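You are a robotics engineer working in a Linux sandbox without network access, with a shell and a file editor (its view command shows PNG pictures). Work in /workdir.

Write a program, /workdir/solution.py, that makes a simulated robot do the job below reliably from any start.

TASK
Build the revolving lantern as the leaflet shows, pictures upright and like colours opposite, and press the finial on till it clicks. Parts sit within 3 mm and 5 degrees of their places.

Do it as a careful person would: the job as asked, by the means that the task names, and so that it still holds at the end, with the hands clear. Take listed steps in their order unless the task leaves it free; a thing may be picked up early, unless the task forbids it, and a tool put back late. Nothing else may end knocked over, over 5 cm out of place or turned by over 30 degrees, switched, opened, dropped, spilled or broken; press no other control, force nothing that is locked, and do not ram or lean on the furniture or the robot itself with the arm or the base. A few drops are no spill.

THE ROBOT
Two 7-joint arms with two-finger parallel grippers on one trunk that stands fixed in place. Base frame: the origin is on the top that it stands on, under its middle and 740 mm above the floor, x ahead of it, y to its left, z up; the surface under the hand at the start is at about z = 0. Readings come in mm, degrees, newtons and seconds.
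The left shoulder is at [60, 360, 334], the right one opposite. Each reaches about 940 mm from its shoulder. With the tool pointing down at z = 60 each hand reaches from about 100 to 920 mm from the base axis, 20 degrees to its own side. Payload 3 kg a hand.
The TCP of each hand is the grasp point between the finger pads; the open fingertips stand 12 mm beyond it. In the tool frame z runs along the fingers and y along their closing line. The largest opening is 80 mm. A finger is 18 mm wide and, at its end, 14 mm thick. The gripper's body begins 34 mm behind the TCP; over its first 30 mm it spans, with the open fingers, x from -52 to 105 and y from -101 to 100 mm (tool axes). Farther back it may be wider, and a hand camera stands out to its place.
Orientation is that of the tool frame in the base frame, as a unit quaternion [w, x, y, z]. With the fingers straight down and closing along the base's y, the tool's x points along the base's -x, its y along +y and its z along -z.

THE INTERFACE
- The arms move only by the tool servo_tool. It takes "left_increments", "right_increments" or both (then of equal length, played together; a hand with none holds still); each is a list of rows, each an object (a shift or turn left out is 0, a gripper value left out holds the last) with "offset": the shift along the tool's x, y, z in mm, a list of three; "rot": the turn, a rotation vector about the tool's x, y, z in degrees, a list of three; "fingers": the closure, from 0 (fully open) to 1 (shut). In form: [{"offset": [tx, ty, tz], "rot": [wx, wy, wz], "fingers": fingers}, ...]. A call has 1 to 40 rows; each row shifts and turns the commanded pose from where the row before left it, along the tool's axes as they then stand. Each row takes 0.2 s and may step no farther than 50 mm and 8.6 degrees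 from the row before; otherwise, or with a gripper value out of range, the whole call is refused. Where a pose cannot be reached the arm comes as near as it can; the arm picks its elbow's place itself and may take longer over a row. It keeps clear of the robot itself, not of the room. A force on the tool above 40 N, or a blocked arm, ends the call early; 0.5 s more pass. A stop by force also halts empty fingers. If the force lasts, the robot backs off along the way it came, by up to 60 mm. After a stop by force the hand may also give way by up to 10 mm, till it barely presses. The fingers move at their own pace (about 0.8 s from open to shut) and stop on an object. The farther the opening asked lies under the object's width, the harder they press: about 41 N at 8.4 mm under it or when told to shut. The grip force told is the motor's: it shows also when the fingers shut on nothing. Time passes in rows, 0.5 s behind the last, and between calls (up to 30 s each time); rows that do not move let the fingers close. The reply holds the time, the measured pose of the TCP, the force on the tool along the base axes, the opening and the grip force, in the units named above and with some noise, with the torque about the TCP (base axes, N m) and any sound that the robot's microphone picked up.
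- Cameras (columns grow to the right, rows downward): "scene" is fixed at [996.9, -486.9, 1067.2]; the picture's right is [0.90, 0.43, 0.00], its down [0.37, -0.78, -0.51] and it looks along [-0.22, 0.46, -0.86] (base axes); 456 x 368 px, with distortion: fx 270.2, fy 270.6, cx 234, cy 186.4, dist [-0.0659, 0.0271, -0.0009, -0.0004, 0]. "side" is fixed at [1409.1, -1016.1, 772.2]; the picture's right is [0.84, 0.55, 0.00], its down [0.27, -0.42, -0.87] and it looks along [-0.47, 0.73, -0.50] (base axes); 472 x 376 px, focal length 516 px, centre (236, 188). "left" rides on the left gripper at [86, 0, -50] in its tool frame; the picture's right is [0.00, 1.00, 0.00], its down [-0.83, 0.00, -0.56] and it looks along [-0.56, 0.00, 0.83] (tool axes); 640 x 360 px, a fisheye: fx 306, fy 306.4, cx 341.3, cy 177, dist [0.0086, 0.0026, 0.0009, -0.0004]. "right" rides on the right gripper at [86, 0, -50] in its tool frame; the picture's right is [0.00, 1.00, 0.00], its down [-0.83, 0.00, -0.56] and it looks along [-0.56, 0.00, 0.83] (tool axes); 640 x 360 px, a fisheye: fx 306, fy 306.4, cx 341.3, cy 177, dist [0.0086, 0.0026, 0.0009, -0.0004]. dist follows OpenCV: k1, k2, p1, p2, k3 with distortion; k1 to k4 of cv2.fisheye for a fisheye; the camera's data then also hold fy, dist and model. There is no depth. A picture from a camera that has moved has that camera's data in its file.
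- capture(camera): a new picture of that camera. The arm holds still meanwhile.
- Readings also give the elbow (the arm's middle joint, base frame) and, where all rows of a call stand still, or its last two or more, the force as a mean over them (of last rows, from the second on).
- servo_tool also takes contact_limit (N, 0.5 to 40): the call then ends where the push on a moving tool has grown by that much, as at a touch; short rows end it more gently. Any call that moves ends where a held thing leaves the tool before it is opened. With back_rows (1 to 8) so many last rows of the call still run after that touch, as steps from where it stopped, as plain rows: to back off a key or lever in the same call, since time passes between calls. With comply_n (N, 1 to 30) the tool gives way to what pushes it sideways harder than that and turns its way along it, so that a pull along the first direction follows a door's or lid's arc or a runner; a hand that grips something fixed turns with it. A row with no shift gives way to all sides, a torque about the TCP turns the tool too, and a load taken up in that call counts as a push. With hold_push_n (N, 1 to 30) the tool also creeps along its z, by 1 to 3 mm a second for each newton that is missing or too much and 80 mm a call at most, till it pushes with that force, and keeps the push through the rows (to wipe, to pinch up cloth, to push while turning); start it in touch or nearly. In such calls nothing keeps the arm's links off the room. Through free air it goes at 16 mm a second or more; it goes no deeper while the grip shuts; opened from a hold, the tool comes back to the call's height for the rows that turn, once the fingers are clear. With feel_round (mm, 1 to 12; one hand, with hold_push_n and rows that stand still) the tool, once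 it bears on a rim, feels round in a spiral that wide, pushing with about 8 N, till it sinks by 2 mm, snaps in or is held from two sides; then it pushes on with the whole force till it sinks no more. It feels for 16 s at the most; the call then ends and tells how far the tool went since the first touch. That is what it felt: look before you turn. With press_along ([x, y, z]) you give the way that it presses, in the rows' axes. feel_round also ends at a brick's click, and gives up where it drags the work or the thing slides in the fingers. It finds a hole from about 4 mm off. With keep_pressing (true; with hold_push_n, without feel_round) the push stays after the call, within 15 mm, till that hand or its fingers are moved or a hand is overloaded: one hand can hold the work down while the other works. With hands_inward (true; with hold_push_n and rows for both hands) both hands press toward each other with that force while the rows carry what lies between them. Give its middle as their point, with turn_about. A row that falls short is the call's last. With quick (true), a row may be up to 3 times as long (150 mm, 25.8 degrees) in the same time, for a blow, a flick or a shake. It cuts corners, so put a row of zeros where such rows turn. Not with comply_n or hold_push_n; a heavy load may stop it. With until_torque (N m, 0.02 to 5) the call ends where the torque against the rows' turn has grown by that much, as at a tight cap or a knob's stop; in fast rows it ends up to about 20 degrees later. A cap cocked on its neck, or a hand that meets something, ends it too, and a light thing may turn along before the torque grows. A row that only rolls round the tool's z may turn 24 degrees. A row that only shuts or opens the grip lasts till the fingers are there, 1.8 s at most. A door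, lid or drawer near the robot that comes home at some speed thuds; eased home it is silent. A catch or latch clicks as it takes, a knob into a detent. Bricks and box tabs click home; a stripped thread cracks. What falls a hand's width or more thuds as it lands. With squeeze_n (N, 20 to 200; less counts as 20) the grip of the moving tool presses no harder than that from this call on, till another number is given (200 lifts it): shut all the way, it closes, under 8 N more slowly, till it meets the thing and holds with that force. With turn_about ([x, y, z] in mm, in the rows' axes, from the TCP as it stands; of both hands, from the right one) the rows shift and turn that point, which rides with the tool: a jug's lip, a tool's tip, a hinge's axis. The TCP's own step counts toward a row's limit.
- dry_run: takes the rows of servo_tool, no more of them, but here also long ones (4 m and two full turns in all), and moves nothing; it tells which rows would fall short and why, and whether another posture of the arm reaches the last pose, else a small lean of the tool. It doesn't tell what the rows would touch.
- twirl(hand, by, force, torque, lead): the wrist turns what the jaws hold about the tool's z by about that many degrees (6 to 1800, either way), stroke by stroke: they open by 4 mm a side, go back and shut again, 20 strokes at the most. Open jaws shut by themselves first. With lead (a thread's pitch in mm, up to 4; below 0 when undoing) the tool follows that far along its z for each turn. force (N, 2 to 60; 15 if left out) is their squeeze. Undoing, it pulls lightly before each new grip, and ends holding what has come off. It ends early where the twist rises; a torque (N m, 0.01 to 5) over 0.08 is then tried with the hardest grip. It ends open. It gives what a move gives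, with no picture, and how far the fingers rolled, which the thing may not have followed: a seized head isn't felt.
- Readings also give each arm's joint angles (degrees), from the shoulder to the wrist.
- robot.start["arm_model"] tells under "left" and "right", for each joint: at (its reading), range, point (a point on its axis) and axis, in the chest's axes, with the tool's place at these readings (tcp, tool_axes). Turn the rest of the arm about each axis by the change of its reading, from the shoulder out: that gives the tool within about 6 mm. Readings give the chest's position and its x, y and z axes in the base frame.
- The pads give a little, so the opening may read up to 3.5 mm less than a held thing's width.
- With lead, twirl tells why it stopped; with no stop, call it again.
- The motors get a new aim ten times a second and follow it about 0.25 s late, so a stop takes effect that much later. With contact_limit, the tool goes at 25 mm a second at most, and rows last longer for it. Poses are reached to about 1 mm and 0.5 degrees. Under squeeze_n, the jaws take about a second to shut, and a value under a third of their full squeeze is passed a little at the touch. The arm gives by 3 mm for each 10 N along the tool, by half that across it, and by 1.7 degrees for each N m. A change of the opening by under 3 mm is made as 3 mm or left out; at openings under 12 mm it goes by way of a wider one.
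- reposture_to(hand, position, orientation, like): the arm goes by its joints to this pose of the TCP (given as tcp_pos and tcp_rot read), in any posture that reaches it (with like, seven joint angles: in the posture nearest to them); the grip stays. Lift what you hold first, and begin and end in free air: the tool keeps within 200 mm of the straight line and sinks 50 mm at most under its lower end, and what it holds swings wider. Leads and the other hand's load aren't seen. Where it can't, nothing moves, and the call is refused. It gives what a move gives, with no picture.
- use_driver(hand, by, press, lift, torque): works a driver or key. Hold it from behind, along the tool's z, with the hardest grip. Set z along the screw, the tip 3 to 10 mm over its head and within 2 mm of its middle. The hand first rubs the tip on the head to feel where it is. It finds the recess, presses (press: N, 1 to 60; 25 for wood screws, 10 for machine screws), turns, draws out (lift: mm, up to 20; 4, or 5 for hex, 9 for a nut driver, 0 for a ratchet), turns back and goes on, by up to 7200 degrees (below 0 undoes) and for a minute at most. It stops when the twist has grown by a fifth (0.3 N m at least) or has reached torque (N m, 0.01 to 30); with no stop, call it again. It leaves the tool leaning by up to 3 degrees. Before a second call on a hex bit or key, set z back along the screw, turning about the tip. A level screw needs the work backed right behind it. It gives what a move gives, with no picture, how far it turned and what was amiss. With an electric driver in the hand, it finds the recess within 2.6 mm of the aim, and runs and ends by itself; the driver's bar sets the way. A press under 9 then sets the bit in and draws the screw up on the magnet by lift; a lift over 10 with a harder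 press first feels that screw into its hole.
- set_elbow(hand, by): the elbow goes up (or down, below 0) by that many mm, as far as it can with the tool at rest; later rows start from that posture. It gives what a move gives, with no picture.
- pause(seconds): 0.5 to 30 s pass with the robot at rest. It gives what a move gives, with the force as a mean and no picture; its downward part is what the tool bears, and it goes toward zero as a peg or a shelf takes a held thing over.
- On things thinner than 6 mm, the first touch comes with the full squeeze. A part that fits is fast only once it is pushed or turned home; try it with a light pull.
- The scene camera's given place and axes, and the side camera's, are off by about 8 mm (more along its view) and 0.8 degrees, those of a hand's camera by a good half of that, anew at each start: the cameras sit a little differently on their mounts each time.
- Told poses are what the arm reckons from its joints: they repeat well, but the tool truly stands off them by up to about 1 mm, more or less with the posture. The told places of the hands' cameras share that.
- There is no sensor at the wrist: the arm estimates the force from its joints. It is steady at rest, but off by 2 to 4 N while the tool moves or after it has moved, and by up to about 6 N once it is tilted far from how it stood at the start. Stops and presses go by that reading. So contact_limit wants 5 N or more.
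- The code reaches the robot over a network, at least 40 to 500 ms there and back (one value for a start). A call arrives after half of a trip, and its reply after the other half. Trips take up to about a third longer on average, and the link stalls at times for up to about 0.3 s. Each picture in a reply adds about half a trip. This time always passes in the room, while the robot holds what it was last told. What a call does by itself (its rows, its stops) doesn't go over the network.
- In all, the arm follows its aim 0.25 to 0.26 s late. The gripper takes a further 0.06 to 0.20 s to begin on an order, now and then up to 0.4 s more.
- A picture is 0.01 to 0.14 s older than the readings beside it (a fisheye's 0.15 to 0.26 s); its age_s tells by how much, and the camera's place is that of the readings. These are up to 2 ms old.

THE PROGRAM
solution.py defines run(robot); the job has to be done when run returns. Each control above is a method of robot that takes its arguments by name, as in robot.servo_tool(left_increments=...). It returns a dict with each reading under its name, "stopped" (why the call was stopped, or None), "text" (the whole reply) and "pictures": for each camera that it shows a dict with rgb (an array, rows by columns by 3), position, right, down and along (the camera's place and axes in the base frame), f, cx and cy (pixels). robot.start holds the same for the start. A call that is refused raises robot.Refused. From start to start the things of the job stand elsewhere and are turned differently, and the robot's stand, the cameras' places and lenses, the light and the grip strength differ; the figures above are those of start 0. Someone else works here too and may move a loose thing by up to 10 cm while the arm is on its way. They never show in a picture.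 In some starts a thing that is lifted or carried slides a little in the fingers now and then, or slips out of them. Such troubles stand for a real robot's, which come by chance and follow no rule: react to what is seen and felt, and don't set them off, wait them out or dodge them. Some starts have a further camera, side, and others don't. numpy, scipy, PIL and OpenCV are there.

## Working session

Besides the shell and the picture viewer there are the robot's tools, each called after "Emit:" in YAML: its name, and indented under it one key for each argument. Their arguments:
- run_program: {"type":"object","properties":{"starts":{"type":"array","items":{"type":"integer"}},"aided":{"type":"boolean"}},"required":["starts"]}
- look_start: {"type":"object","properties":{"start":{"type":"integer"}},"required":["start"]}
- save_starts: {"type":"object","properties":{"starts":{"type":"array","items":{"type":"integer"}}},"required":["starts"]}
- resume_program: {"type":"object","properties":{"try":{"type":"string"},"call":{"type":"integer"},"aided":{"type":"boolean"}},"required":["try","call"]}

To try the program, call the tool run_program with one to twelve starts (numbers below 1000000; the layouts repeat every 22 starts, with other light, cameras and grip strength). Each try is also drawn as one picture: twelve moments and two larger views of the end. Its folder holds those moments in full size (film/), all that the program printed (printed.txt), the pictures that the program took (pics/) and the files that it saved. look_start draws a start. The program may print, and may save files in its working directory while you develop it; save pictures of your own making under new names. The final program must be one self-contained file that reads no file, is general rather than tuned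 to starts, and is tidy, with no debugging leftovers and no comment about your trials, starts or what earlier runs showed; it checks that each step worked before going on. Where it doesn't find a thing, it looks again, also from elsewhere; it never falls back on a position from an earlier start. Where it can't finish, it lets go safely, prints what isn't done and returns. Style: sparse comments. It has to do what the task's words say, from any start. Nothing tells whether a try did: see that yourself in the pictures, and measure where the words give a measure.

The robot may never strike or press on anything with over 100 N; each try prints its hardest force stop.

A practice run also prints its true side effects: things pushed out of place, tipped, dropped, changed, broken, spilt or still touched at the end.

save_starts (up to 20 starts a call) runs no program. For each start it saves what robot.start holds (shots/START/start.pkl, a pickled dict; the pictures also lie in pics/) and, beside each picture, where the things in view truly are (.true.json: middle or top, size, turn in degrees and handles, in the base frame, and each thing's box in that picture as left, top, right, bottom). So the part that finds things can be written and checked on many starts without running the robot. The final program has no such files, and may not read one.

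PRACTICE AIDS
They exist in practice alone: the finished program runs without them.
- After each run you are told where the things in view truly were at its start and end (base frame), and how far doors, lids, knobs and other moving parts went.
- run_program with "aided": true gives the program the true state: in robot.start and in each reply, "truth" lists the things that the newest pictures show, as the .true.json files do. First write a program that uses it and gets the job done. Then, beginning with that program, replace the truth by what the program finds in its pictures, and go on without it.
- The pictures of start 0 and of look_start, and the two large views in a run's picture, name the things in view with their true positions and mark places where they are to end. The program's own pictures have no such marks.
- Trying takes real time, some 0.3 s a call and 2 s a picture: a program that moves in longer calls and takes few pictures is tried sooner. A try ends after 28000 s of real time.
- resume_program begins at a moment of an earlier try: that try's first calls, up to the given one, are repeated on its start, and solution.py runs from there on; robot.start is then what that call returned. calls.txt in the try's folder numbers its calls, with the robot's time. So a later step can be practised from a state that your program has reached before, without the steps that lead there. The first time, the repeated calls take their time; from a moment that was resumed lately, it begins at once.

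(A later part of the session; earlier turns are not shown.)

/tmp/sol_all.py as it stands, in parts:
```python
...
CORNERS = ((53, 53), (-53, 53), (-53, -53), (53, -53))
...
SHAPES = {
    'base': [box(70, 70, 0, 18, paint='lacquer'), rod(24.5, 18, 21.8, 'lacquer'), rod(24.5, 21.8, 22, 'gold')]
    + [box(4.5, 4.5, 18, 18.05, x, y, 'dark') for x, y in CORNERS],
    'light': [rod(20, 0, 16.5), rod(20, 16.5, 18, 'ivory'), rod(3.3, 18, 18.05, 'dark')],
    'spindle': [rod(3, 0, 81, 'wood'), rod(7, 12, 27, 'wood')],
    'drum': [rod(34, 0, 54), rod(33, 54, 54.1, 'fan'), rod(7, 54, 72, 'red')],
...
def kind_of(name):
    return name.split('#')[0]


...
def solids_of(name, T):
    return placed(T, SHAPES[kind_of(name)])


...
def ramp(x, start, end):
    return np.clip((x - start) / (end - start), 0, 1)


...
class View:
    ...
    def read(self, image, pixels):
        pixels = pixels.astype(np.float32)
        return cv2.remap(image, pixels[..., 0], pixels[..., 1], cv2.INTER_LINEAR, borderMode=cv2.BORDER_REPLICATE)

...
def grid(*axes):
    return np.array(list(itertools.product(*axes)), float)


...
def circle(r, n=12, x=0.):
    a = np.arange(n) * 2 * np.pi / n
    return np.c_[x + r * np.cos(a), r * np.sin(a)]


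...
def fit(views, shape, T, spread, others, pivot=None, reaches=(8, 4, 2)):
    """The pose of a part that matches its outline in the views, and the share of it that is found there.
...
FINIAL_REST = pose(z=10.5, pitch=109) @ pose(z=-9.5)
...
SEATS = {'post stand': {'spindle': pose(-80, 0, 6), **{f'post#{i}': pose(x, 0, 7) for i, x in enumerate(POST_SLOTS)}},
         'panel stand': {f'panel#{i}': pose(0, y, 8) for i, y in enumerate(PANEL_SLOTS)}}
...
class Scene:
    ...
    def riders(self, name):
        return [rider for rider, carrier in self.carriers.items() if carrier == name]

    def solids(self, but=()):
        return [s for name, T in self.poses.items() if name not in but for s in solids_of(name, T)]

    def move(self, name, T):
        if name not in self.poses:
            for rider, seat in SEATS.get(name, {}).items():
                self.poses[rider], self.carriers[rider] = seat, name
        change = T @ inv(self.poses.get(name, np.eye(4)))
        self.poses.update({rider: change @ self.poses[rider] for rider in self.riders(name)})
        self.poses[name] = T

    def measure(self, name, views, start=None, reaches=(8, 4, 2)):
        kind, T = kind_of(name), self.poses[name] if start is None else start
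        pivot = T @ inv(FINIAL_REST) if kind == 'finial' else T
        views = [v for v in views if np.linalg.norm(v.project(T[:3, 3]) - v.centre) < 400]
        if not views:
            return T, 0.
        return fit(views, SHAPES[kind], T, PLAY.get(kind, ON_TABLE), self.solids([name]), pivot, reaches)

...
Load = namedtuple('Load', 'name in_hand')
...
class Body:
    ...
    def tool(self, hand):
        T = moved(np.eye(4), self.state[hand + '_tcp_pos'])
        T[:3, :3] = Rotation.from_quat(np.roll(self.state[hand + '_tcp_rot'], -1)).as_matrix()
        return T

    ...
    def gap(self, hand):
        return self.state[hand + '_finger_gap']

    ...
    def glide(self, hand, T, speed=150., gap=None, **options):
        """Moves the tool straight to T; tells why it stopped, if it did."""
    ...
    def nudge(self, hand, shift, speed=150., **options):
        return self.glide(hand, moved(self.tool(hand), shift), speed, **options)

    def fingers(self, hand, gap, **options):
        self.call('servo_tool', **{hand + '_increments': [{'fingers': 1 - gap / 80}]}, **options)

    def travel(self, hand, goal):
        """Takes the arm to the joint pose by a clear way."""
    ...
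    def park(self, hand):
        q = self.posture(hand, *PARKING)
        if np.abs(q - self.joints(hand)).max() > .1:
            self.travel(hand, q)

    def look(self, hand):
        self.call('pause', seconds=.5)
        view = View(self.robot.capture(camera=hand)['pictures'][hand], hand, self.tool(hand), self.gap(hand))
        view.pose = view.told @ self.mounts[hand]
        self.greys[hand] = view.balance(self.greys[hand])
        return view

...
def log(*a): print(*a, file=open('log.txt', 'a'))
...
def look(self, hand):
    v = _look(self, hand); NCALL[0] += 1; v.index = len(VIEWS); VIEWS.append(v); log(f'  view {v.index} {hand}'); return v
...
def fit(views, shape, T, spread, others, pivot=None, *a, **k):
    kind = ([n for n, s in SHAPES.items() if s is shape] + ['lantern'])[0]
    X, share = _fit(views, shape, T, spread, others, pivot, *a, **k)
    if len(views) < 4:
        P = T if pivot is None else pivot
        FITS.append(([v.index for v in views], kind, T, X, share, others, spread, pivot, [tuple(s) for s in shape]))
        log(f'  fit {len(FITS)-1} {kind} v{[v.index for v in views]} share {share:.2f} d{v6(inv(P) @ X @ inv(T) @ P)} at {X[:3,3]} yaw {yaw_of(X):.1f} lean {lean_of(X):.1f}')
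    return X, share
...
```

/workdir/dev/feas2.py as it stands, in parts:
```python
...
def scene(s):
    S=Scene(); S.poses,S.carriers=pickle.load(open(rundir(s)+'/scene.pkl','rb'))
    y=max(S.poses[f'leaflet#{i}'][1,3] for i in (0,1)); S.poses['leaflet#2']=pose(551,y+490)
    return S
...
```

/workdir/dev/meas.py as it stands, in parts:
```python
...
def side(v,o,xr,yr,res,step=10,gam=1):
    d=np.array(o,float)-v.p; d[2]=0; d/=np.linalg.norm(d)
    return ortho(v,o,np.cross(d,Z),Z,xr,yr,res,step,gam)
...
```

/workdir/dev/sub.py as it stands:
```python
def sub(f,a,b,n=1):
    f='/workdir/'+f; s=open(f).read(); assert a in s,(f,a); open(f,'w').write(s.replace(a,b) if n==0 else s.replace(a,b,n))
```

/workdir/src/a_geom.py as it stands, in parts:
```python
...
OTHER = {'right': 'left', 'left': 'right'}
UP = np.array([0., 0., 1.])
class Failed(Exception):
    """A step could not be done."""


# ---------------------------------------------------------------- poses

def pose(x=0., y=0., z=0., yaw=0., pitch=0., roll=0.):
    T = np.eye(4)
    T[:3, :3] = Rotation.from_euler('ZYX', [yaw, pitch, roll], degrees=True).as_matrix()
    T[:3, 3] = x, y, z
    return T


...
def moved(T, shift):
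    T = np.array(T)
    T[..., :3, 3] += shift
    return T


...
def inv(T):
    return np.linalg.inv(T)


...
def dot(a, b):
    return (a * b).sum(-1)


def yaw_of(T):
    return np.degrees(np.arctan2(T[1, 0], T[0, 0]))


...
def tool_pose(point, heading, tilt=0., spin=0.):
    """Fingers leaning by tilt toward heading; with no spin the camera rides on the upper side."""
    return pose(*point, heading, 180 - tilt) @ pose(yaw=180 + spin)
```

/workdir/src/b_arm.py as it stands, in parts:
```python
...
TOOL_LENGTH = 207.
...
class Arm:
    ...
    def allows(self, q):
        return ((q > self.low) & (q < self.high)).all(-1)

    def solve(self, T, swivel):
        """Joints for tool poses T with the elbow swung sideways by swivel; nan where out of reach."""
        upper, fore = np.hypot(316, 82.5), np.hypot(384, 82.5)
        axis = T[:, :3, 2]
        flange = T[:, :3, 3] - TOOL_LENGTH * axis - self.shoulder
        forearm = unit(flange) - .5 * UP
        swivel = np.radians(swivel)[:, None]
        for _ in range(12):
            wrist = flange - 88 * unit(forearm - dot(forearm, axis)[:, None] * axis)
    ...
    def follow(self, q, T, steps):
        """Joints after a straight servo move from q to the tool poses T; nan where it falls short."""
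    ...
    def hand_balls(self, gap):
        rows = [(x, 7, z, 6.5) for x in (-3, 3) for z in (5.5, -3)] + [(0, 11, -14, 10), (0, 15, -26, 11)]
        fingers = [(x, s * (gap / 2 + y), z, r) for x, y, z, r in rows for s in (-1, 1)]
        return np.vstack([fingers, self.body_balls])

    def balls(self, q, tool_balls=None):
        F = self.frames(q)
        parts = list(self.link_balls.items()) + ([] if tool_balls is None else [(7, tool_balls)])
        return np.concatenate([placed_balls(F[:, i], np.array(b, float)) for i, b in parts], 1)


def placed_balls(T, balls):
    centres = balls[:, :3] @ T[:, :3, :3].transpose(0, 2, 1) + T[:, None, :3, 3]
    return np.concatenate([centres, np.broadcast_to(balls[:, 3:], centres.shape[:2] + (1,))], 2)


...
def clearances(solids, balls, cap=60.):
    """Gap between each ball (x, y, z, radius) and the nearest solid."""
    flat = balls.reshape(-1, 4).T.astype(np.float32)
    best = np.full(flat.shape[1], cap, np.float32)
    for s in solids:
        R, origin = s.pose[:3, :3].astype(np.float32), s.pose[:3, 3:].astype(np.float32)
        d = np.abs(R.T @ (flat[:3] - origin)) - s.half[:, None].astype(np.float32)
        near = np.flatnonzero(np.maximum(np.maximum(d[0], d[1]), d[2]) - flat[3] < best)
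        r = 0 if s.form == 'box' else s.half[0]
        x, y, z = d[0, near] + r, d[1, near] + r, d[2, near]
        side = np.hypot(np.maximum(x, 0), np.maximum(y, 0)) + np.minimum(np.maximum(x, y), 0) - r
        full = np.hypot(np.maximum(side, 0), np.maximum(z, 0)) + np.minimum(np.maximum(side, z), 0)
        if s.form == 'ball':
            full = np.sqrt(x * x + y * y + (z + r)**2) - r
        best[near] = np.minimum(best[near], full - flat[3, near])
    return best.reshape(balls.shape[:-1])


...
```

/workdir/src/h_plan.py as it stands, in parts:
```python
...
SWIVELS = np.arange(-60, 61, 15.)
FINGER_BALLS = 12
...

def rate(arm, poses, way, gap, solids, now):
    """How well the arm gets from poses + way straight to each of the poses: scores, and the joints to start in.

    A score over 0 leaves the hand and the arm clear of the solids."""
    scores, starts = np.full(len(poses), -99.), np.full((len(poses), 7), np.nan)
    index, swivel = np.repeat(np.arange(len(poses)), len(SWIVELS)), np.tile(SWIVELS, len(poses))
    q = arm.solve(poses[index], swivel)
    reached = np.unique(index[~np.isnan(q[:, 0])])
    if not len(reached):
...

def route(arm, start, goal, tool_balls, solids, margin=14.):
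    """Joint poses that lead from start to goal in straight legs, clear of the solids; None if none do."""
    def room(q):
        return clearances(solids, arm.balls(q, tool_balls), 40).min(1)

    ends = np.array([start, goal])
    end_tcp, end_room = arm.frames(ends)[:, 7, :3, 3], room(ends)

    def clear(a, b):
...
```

```bash
cd /workdir/dev; cp -r ../src /tmp/src_old; python - <<'E'
from sub import sub
s=open('/workdir/src/h_plan.py').read()
a=s.index('def rate('); b=s.index('def route(')
s=s[:a]+'''def rate(arm, poses, ways, gap, solids, now):
    """How well the arm goes straight from each tool pose along each of the ways, and the joints at the first way's end.

    The score is 0 where the arm falls short or touches a solid."""
    scores, starts = np.zeros(len(poses)), np.zeros((len(poses), 7))
    ways = np.array([np.broadcast_to(way, (len(poses), 3)) for way in ways])
    steps = (np.linalg.norm(ways, axis=2).max(1) // 25).astype(int) + 1
    index, room = np.flatnonzero(arm.may_reach(poses)), np.full(len(poses), 30.)
    for way, t in [(ways[0], 0)] + [(way, (i + 1) / n) for way, n in zip(ways, steps) for i in range(n)]:
        gaps = clearances(solids, placed_balls(moved(poses[index], t * way[index]), arm.hand_balls(gap)), 15)
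        body = np.where(gaps[:, :FINGER_BALLS].min(1) > -1, gaps[:, FINGER_BALLS:].min(1), 0)
        room[index] = np.minimum(room[index], 2 * body)
        index = index[room[index] > 0]
    if not len(index):
        return scores, starts
    index, swivel = np.repeat(index, len(SWIVELS)), np.tile(SWIVELS, len(index))
    room, joints = room[index], arm.solve(poses[index], swivel)[None]
    for leg in range(len(ways) + 1):
        if leg:
            goals = moved(poses[index], ways[leg - 1, index])
            joints = np.concatenate([joints, arm.follow(joints[0], goals, steps[leg - 1])[None]])
        keep = ~np.isnan(joints[leg, :, 0])
        if keep.any():
            room[keep] = np.minimum(room[keep], clearances(solids, arm.balls(joints[leg, keep]), 30).min(1))
        keep &= room > 0
        if not keep.any():
            return scores, starts
        index, swivel, room, joints = index[keep], swivel[keep], room[keep], joints[:, keep]
    bend = -np.degrees(joints[:, :, 3].max(0))
    ease = np.exp(-np.abs(swivel) / 250 - np.abs(joints[1] - now).max(1) / 25) * (.4 + .6 * ramp(bend, 35, 60))
    score = (1 - np.exp(-room / 8)) * ease
    order = np.argsort(score)
    scores[index[order]], starts[index[order]] = score[order], joints[1, order]
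    return scores, starts


'''+s[b:]
open('/workdir/src/h_plan.py','w').write(s)
sub('src/b_arm.py','''    def solve(self, T, swivel):''','''    def may_reach(self, T):
        flange = T[:, :3, 3] - TOOL_LENGTH * T[:, :3, 2] - self.shoulder
        along = dot(flange, T[:, :3, 2])
        return np.hypot(np.sqrt(np.abs(dot(flange, flange) - along**2)) - 88, along) < 718

    def solve(self, T, swivel):''')
sub('src/b_arm.py','''    flat = balls.reshape(-1, 4).T.astype(np.float32)
    best = np.full(flat.shape[1], cap, np.float32)
    for s in solids:
        R, origin = s.pose[:3, :3].astype(np.float32), s.pose[:3, 3:].astype(np.float32)
''','''    flat = np.ascontiguousarray(balls.reshape(-1, 4).T, np.float32)
    best = np.full(flat.shape[1], cap, np.float32)
    low, high = (flat[:3] - flat[3]).min(1, initial=1e6) - cap, (flat[:3] + flat[3]).max(1, initial=-1e6) + cap
    for s in solids:
        R, origin = s.pose[:3, :3].astype(np.float32), s.pose[:3, 3:].astype(np.float32)
        extent = np.abs(R) @ s.half
        if (origin[:, 0] + extent < low).any() or (origin[:, 0] - extent > high).any():
            continue
''')
sub('src/a_geom.py','''    """A step could not be done."""
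''','''    """A step could not be done."""


class Missing(Failed):
    """A thing is not where it should be."""

    def __init__(self, name, how='is not where it was'):
        super().__init__(f'the {kind_of(name)} {how}')
        self.name = name
''')
E
cat > /workdir/src/j_build.py <<'E'


# ---------------------------------------------------------------- how each part is handled

def grips(tips, tilts, aside=0.):
    """Grips from above that bring the fingertips down to the given height."""
    return np.array([tool_pose((0, y, tips + 12 * np.cos(np.radians(t)) + 9 * abs(np.sin(np.radians(t)))), 0, t)
                     for t in tilts for y in {-aside, aside}])


def turns(count):
    return np.array([pose(yaw=a) for a in np.arange(count) * 360 / count])


def lying_grip(yaw, tilt):
    """A grip on the lying finial from any side."""
    middle = pose(6.6 * abs(np.sin(np.radians(yaw))), yaw=yaw)
    back = (1.5 + 9 * abs(np.sin(np.radians(tilt))) - 9.5) / np.cos(np.radians(tilt)) + 12
    return inv(FINIAL_REST) @ middle @ tool_pose((0, 0, 9.5), 0, tilt) @ pose(z=-back)


# turns: how often a grip repeats around the part; width: between the pads; opening: on the way to it;
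# entry: length of the way into its seat; support: what it is built on; seats: its places there.
Handling = namedtuple('Handling', 'grips turns width opening entry support seats')
ROUND = 24
HANDLING = {
    'light': Handling(grips(6.5, range(-50, 51, 10)), ROUND, 40, 56, 4, 'base', [pose(z=18)]),
    'spindle': Handling(grips(60, range(-50, 51, 10)), ROUND, 6, 26, 12, 'light', [pose(z=6)]),
    'drum': Handling(grips(57, range(-40, 41, 10)), ROUND, 14, 34, 54, 'light', [pose(z=33)]),
    'post': Handling(grips(98, range(-50, 51, 5)), 4, 16, 30, 11, 'base', [pose(x, y, 7) for x, y in CORNERS]),
    'panel': Handling(grips(88, range(-25, 26, 5)), 2, 4, 16, 121, 'base', turns(4) @ pose(0, 53, 18)),
    'frame': Handling(grips(1.5, range(-30, 31, 10), 53.15), 4, 33.5, 52, 11, 'base', [pose(z=128)]),
    'roof': Handling(grips(37, range(-50, 51, 10)), 4, 26, 46, 8, 'frame', [pose(z=4)]),
    'finial': Handling(np.array([tool_pose((0, 0, 9.5), 0, s * t) @ pose(z=-7.5) for t in range(65, 86, 5)
                                 for s in (-1, 1)]), ROUND, 21, 42, 8, 'roof', [pose(z=53)]),
}
LYING_SIDES = grid(range(0, 360, 15), range(-40, 41, 10))
LYING_GRIPS = np.array([lying_grip(*side) for side in LYING_SIDES])
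HOVER = 60.
# Where to try next if a part stands on the rim of its seat.
PECKS = np.vstack([[(0, 0), (0, 0)], circle(1.3, 4)[[0, 2, 1, 3]], circle(2.3, 8)[[1, 5, 3, 7, 0, 4, 2, 6]]])

Grasp = namedtuple('Grasp', 'hand name grip start')


def level(T):
    return pose(*T[:3, 3], yaw_of(T))


def facing(seat, T, count):
    """The seat turned about its axis as near to T as the part's symmetry allows."""
    yaw = yaw_of(inv(seat) @ T)
    return seat @ pose(yaw=yaw if count == ROUND else np.round(yaw * count / 360) * 360 / count)


def refit(view, shape, T, others, pivot, tight, wide):
    """A pose near T, or one farther off if that fits clearly better."""
    near = fit([view], shape, T, tight, others, pivot, (5, 2))
    far = fit([view], shape, T, wide, others, pivot, (14, 7, 4, 2))
    return far if far[1] > near[1] + .15 else near


# ---------------------------------------------------------------- picking and placing

class Hands(Body):
    def call(self, control, **arguments):
        stopped = super().call(control, **arguments)
        for hand, load in self.loads.items():
            if load and self.gap(hand) < .55 * HANDLING[kind_of(load.name)].width:
                self.scene.poses[load.name], self.loads[hand] = self.held(hand), None
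                raise Missing(load.name, 'slipped out of the fingers')
        return stopped

    def locate(self, hand, name):
        """Measures a part from close by, with the stand that it is in."""
        view, before = self.look(hand), self.scene.poses[name]
        whole = self.scene.carriers.get(name, name)
        T, share = self.scene.measure(whole, [view])
        if share < .35:
            raise Missing(whole)
        self.scene.move(whole, T)
        if whole != name:
            start = T @ SEATS[whole][name] if whole in SEATS else self.scene.poses[name]
            leans = (-2, 0, 2) if kind_of(name) == 'panel' else (0,)
            fits = [self.scene.measure(name, [view], start @ pose(roll=lean), (7, 4, 2)) for lean in leans]
            T, share = max(fits, key=lambda f: f[1])
            if share < .25:
                raise Missing(name)
            self.scene.move(name, T)
        if np.linalg.norm((self.scene.poses[name] - before)[:3, 3]) > 9:
            raise Failed(f'the {kind_of(name)} has been shifted')

    def grasp(self, grasp):
        hand, name, grip, start = grasp
        h = HANDLING[kind_of(name)]
        self.park(OTHER[hand])
        self.fingers(hand, h.opening)
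        self.travel(hand, start)
        self.locate(hand, name)
        goal = self.scene.poses[name] @ grip
        self.glide(hand, moved(goal, 28 * UP), 60)
        self.glide(hand, goal, 25, contact_limit=8)
        if np.linalg.norm((self.tool(hand) - goal)[:3, 3]) > 2.5:
            raise Missing(name, 'could not be reached')
        self.fingers(hand, 0)
        if not .55 * h.width < self.gap(hand) < h.width + (12 if name == 'finial' else 3):
            raise Missing(name, 'was missed')

    def pick(self, grasp):
        hand, name = grasp.hand, grasp.name
        self.grasp(grasp)
        in_hand = inv(self.tool(hand)) @ self.scene.poses.pop(name)
        in_hand[1, 3] = inv(grasp.grip)[1, 3]
        self.scene.carriers.pop(name, None)
        self.loads[hand] = Load(name, in_hand)
        self.nudge(hand, 25 * UP, 30)
        self.nudge(hand, (HOVER - 25) * UP, 80)

    def release(self, hand, T, carrier=None):
        """Lets go of the part, which then is at T, and rises."""
        name, self.loads[hand] = self.loads[hand].name, None
        self.scene.poses[name] = T
        if carrier:
            self.scene.carriers[name] = carrier
        self.fingers(hand, HANDLING[kind_of(name)].opening)
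        self.nudge(hand, 45 * UP, 60)

    def set_down(self, hand, T):
        """Lowers the part from over T till it rests on the table."""
        goal = T @ inv(self.loads[hand].in_hand)
        self.glide(hand, moved(goal, 12 * UP), 50)
        self.glide(hand, moved(goal, -5 * UP), 12, contact_limit=5)
        self.release(hand, T)

    def sight(self, hand, support, first=False):
        """Measures the held part and what it goes on in one picture; tells how the part sits in the hand."""
        view, (name, in_hand), scene = self.look(hand), self.loads[hand], self.scene
        T, _ = refit(view, SHAPES[kind_of(name)], self.held(hand), scene.solids(), view.tool,
                     [.7, .7, .5, .3, .7, .3], [4, .7, 4, .3, 5, .3])
        if np.abs(inv(view.tool) @ T - in_hand)[:3].max() > 2:
            self.loads[hand] = Load(name, inv(view.tool) @ T)
        whole, held = scene.carriers.get(support, support), solids_of(name, T)
        firm = [whole] + [n for n in scene.riders(whole) if kind_of(n) in ('post', 'frame', 'roof')]
        shape = [s for n in firm for s in solids_of(n, inv(scene.poses[whole]) @ scene.poses[n])]
        wide, start = [6, 6, 1, .2, .2, 6], level(scene.poses[whole])
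        start[2, 3] *= not first
        found, share = refit(view, shape, start, scene.solids(firm) + held, start,
                             wide if first else [.5, .5, .4, .1, .1, .3], wide)
        if first and share < .3:
            raise Missing(whole)
        scene.move(whole, level(found))
        if first and support != whole:
            scene.poses[support] = fit([view], SHAPES[support], scene.poses[support], [.7, .7, .3, 0, 0, .5],
                                       scene.solids([support]) + held, reaches=(4, 2))[0]
        return inv(view.tool) @ T

    def insert(self, hand, support, seat):
        """Brings the held part from over its seat down into it, and lets go."""
        name = self.loads[hand].name
        h = HANDLING[kind_of(name)]

        def goal(rise, aside=(0, 0)):
            T = facing(level(self.scene.poses[support]) @ seat, self.held(hand), h.turns)
            return moved(T @ inv(in_hand), [*aside, rise])

        def short():
            return (self.tool(hand) - goal(0))[2, 3]

        in_hand = self.sight(hand, support, first=True)
        self.glide(hand, goal(h.entry + 9), 40)
        in_hand, lift = self.sight(hand, support), h.entry + 3
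        for aside in PECKS:
            self.glide(hand, goal(lift, aside), 15)
            self.glide(hand, goal(-5, aside), 15, contact_limit=6)
            in_hand = self.sight(hand, support)
            log('   SHORT', name, short(), (self.tool(hand) - goal(0))[:2, 3])  #DEV
            if short() < h.entry - 3 and (short() > 1.5 or name == 'finial'):
                self.nudge(hand, -(short() + 8) * UP, 10, contact_limit=30 if name == 'finial' else 12)
                in_hand = self.sight(hand, support)
                log('   PUSHED', name, short(), (self.tool(hand) - goal(0))[:2, 3])  #DEV
            if short() < 2.4:
                return self.release(hand, goal(0) @ in_hand, self.scene.carriers.get(support, support))
            lift = short() + 3
        raise Failed(f'the {kind_of(name)} does not go into its place')
E
```

```text
(no output)
```

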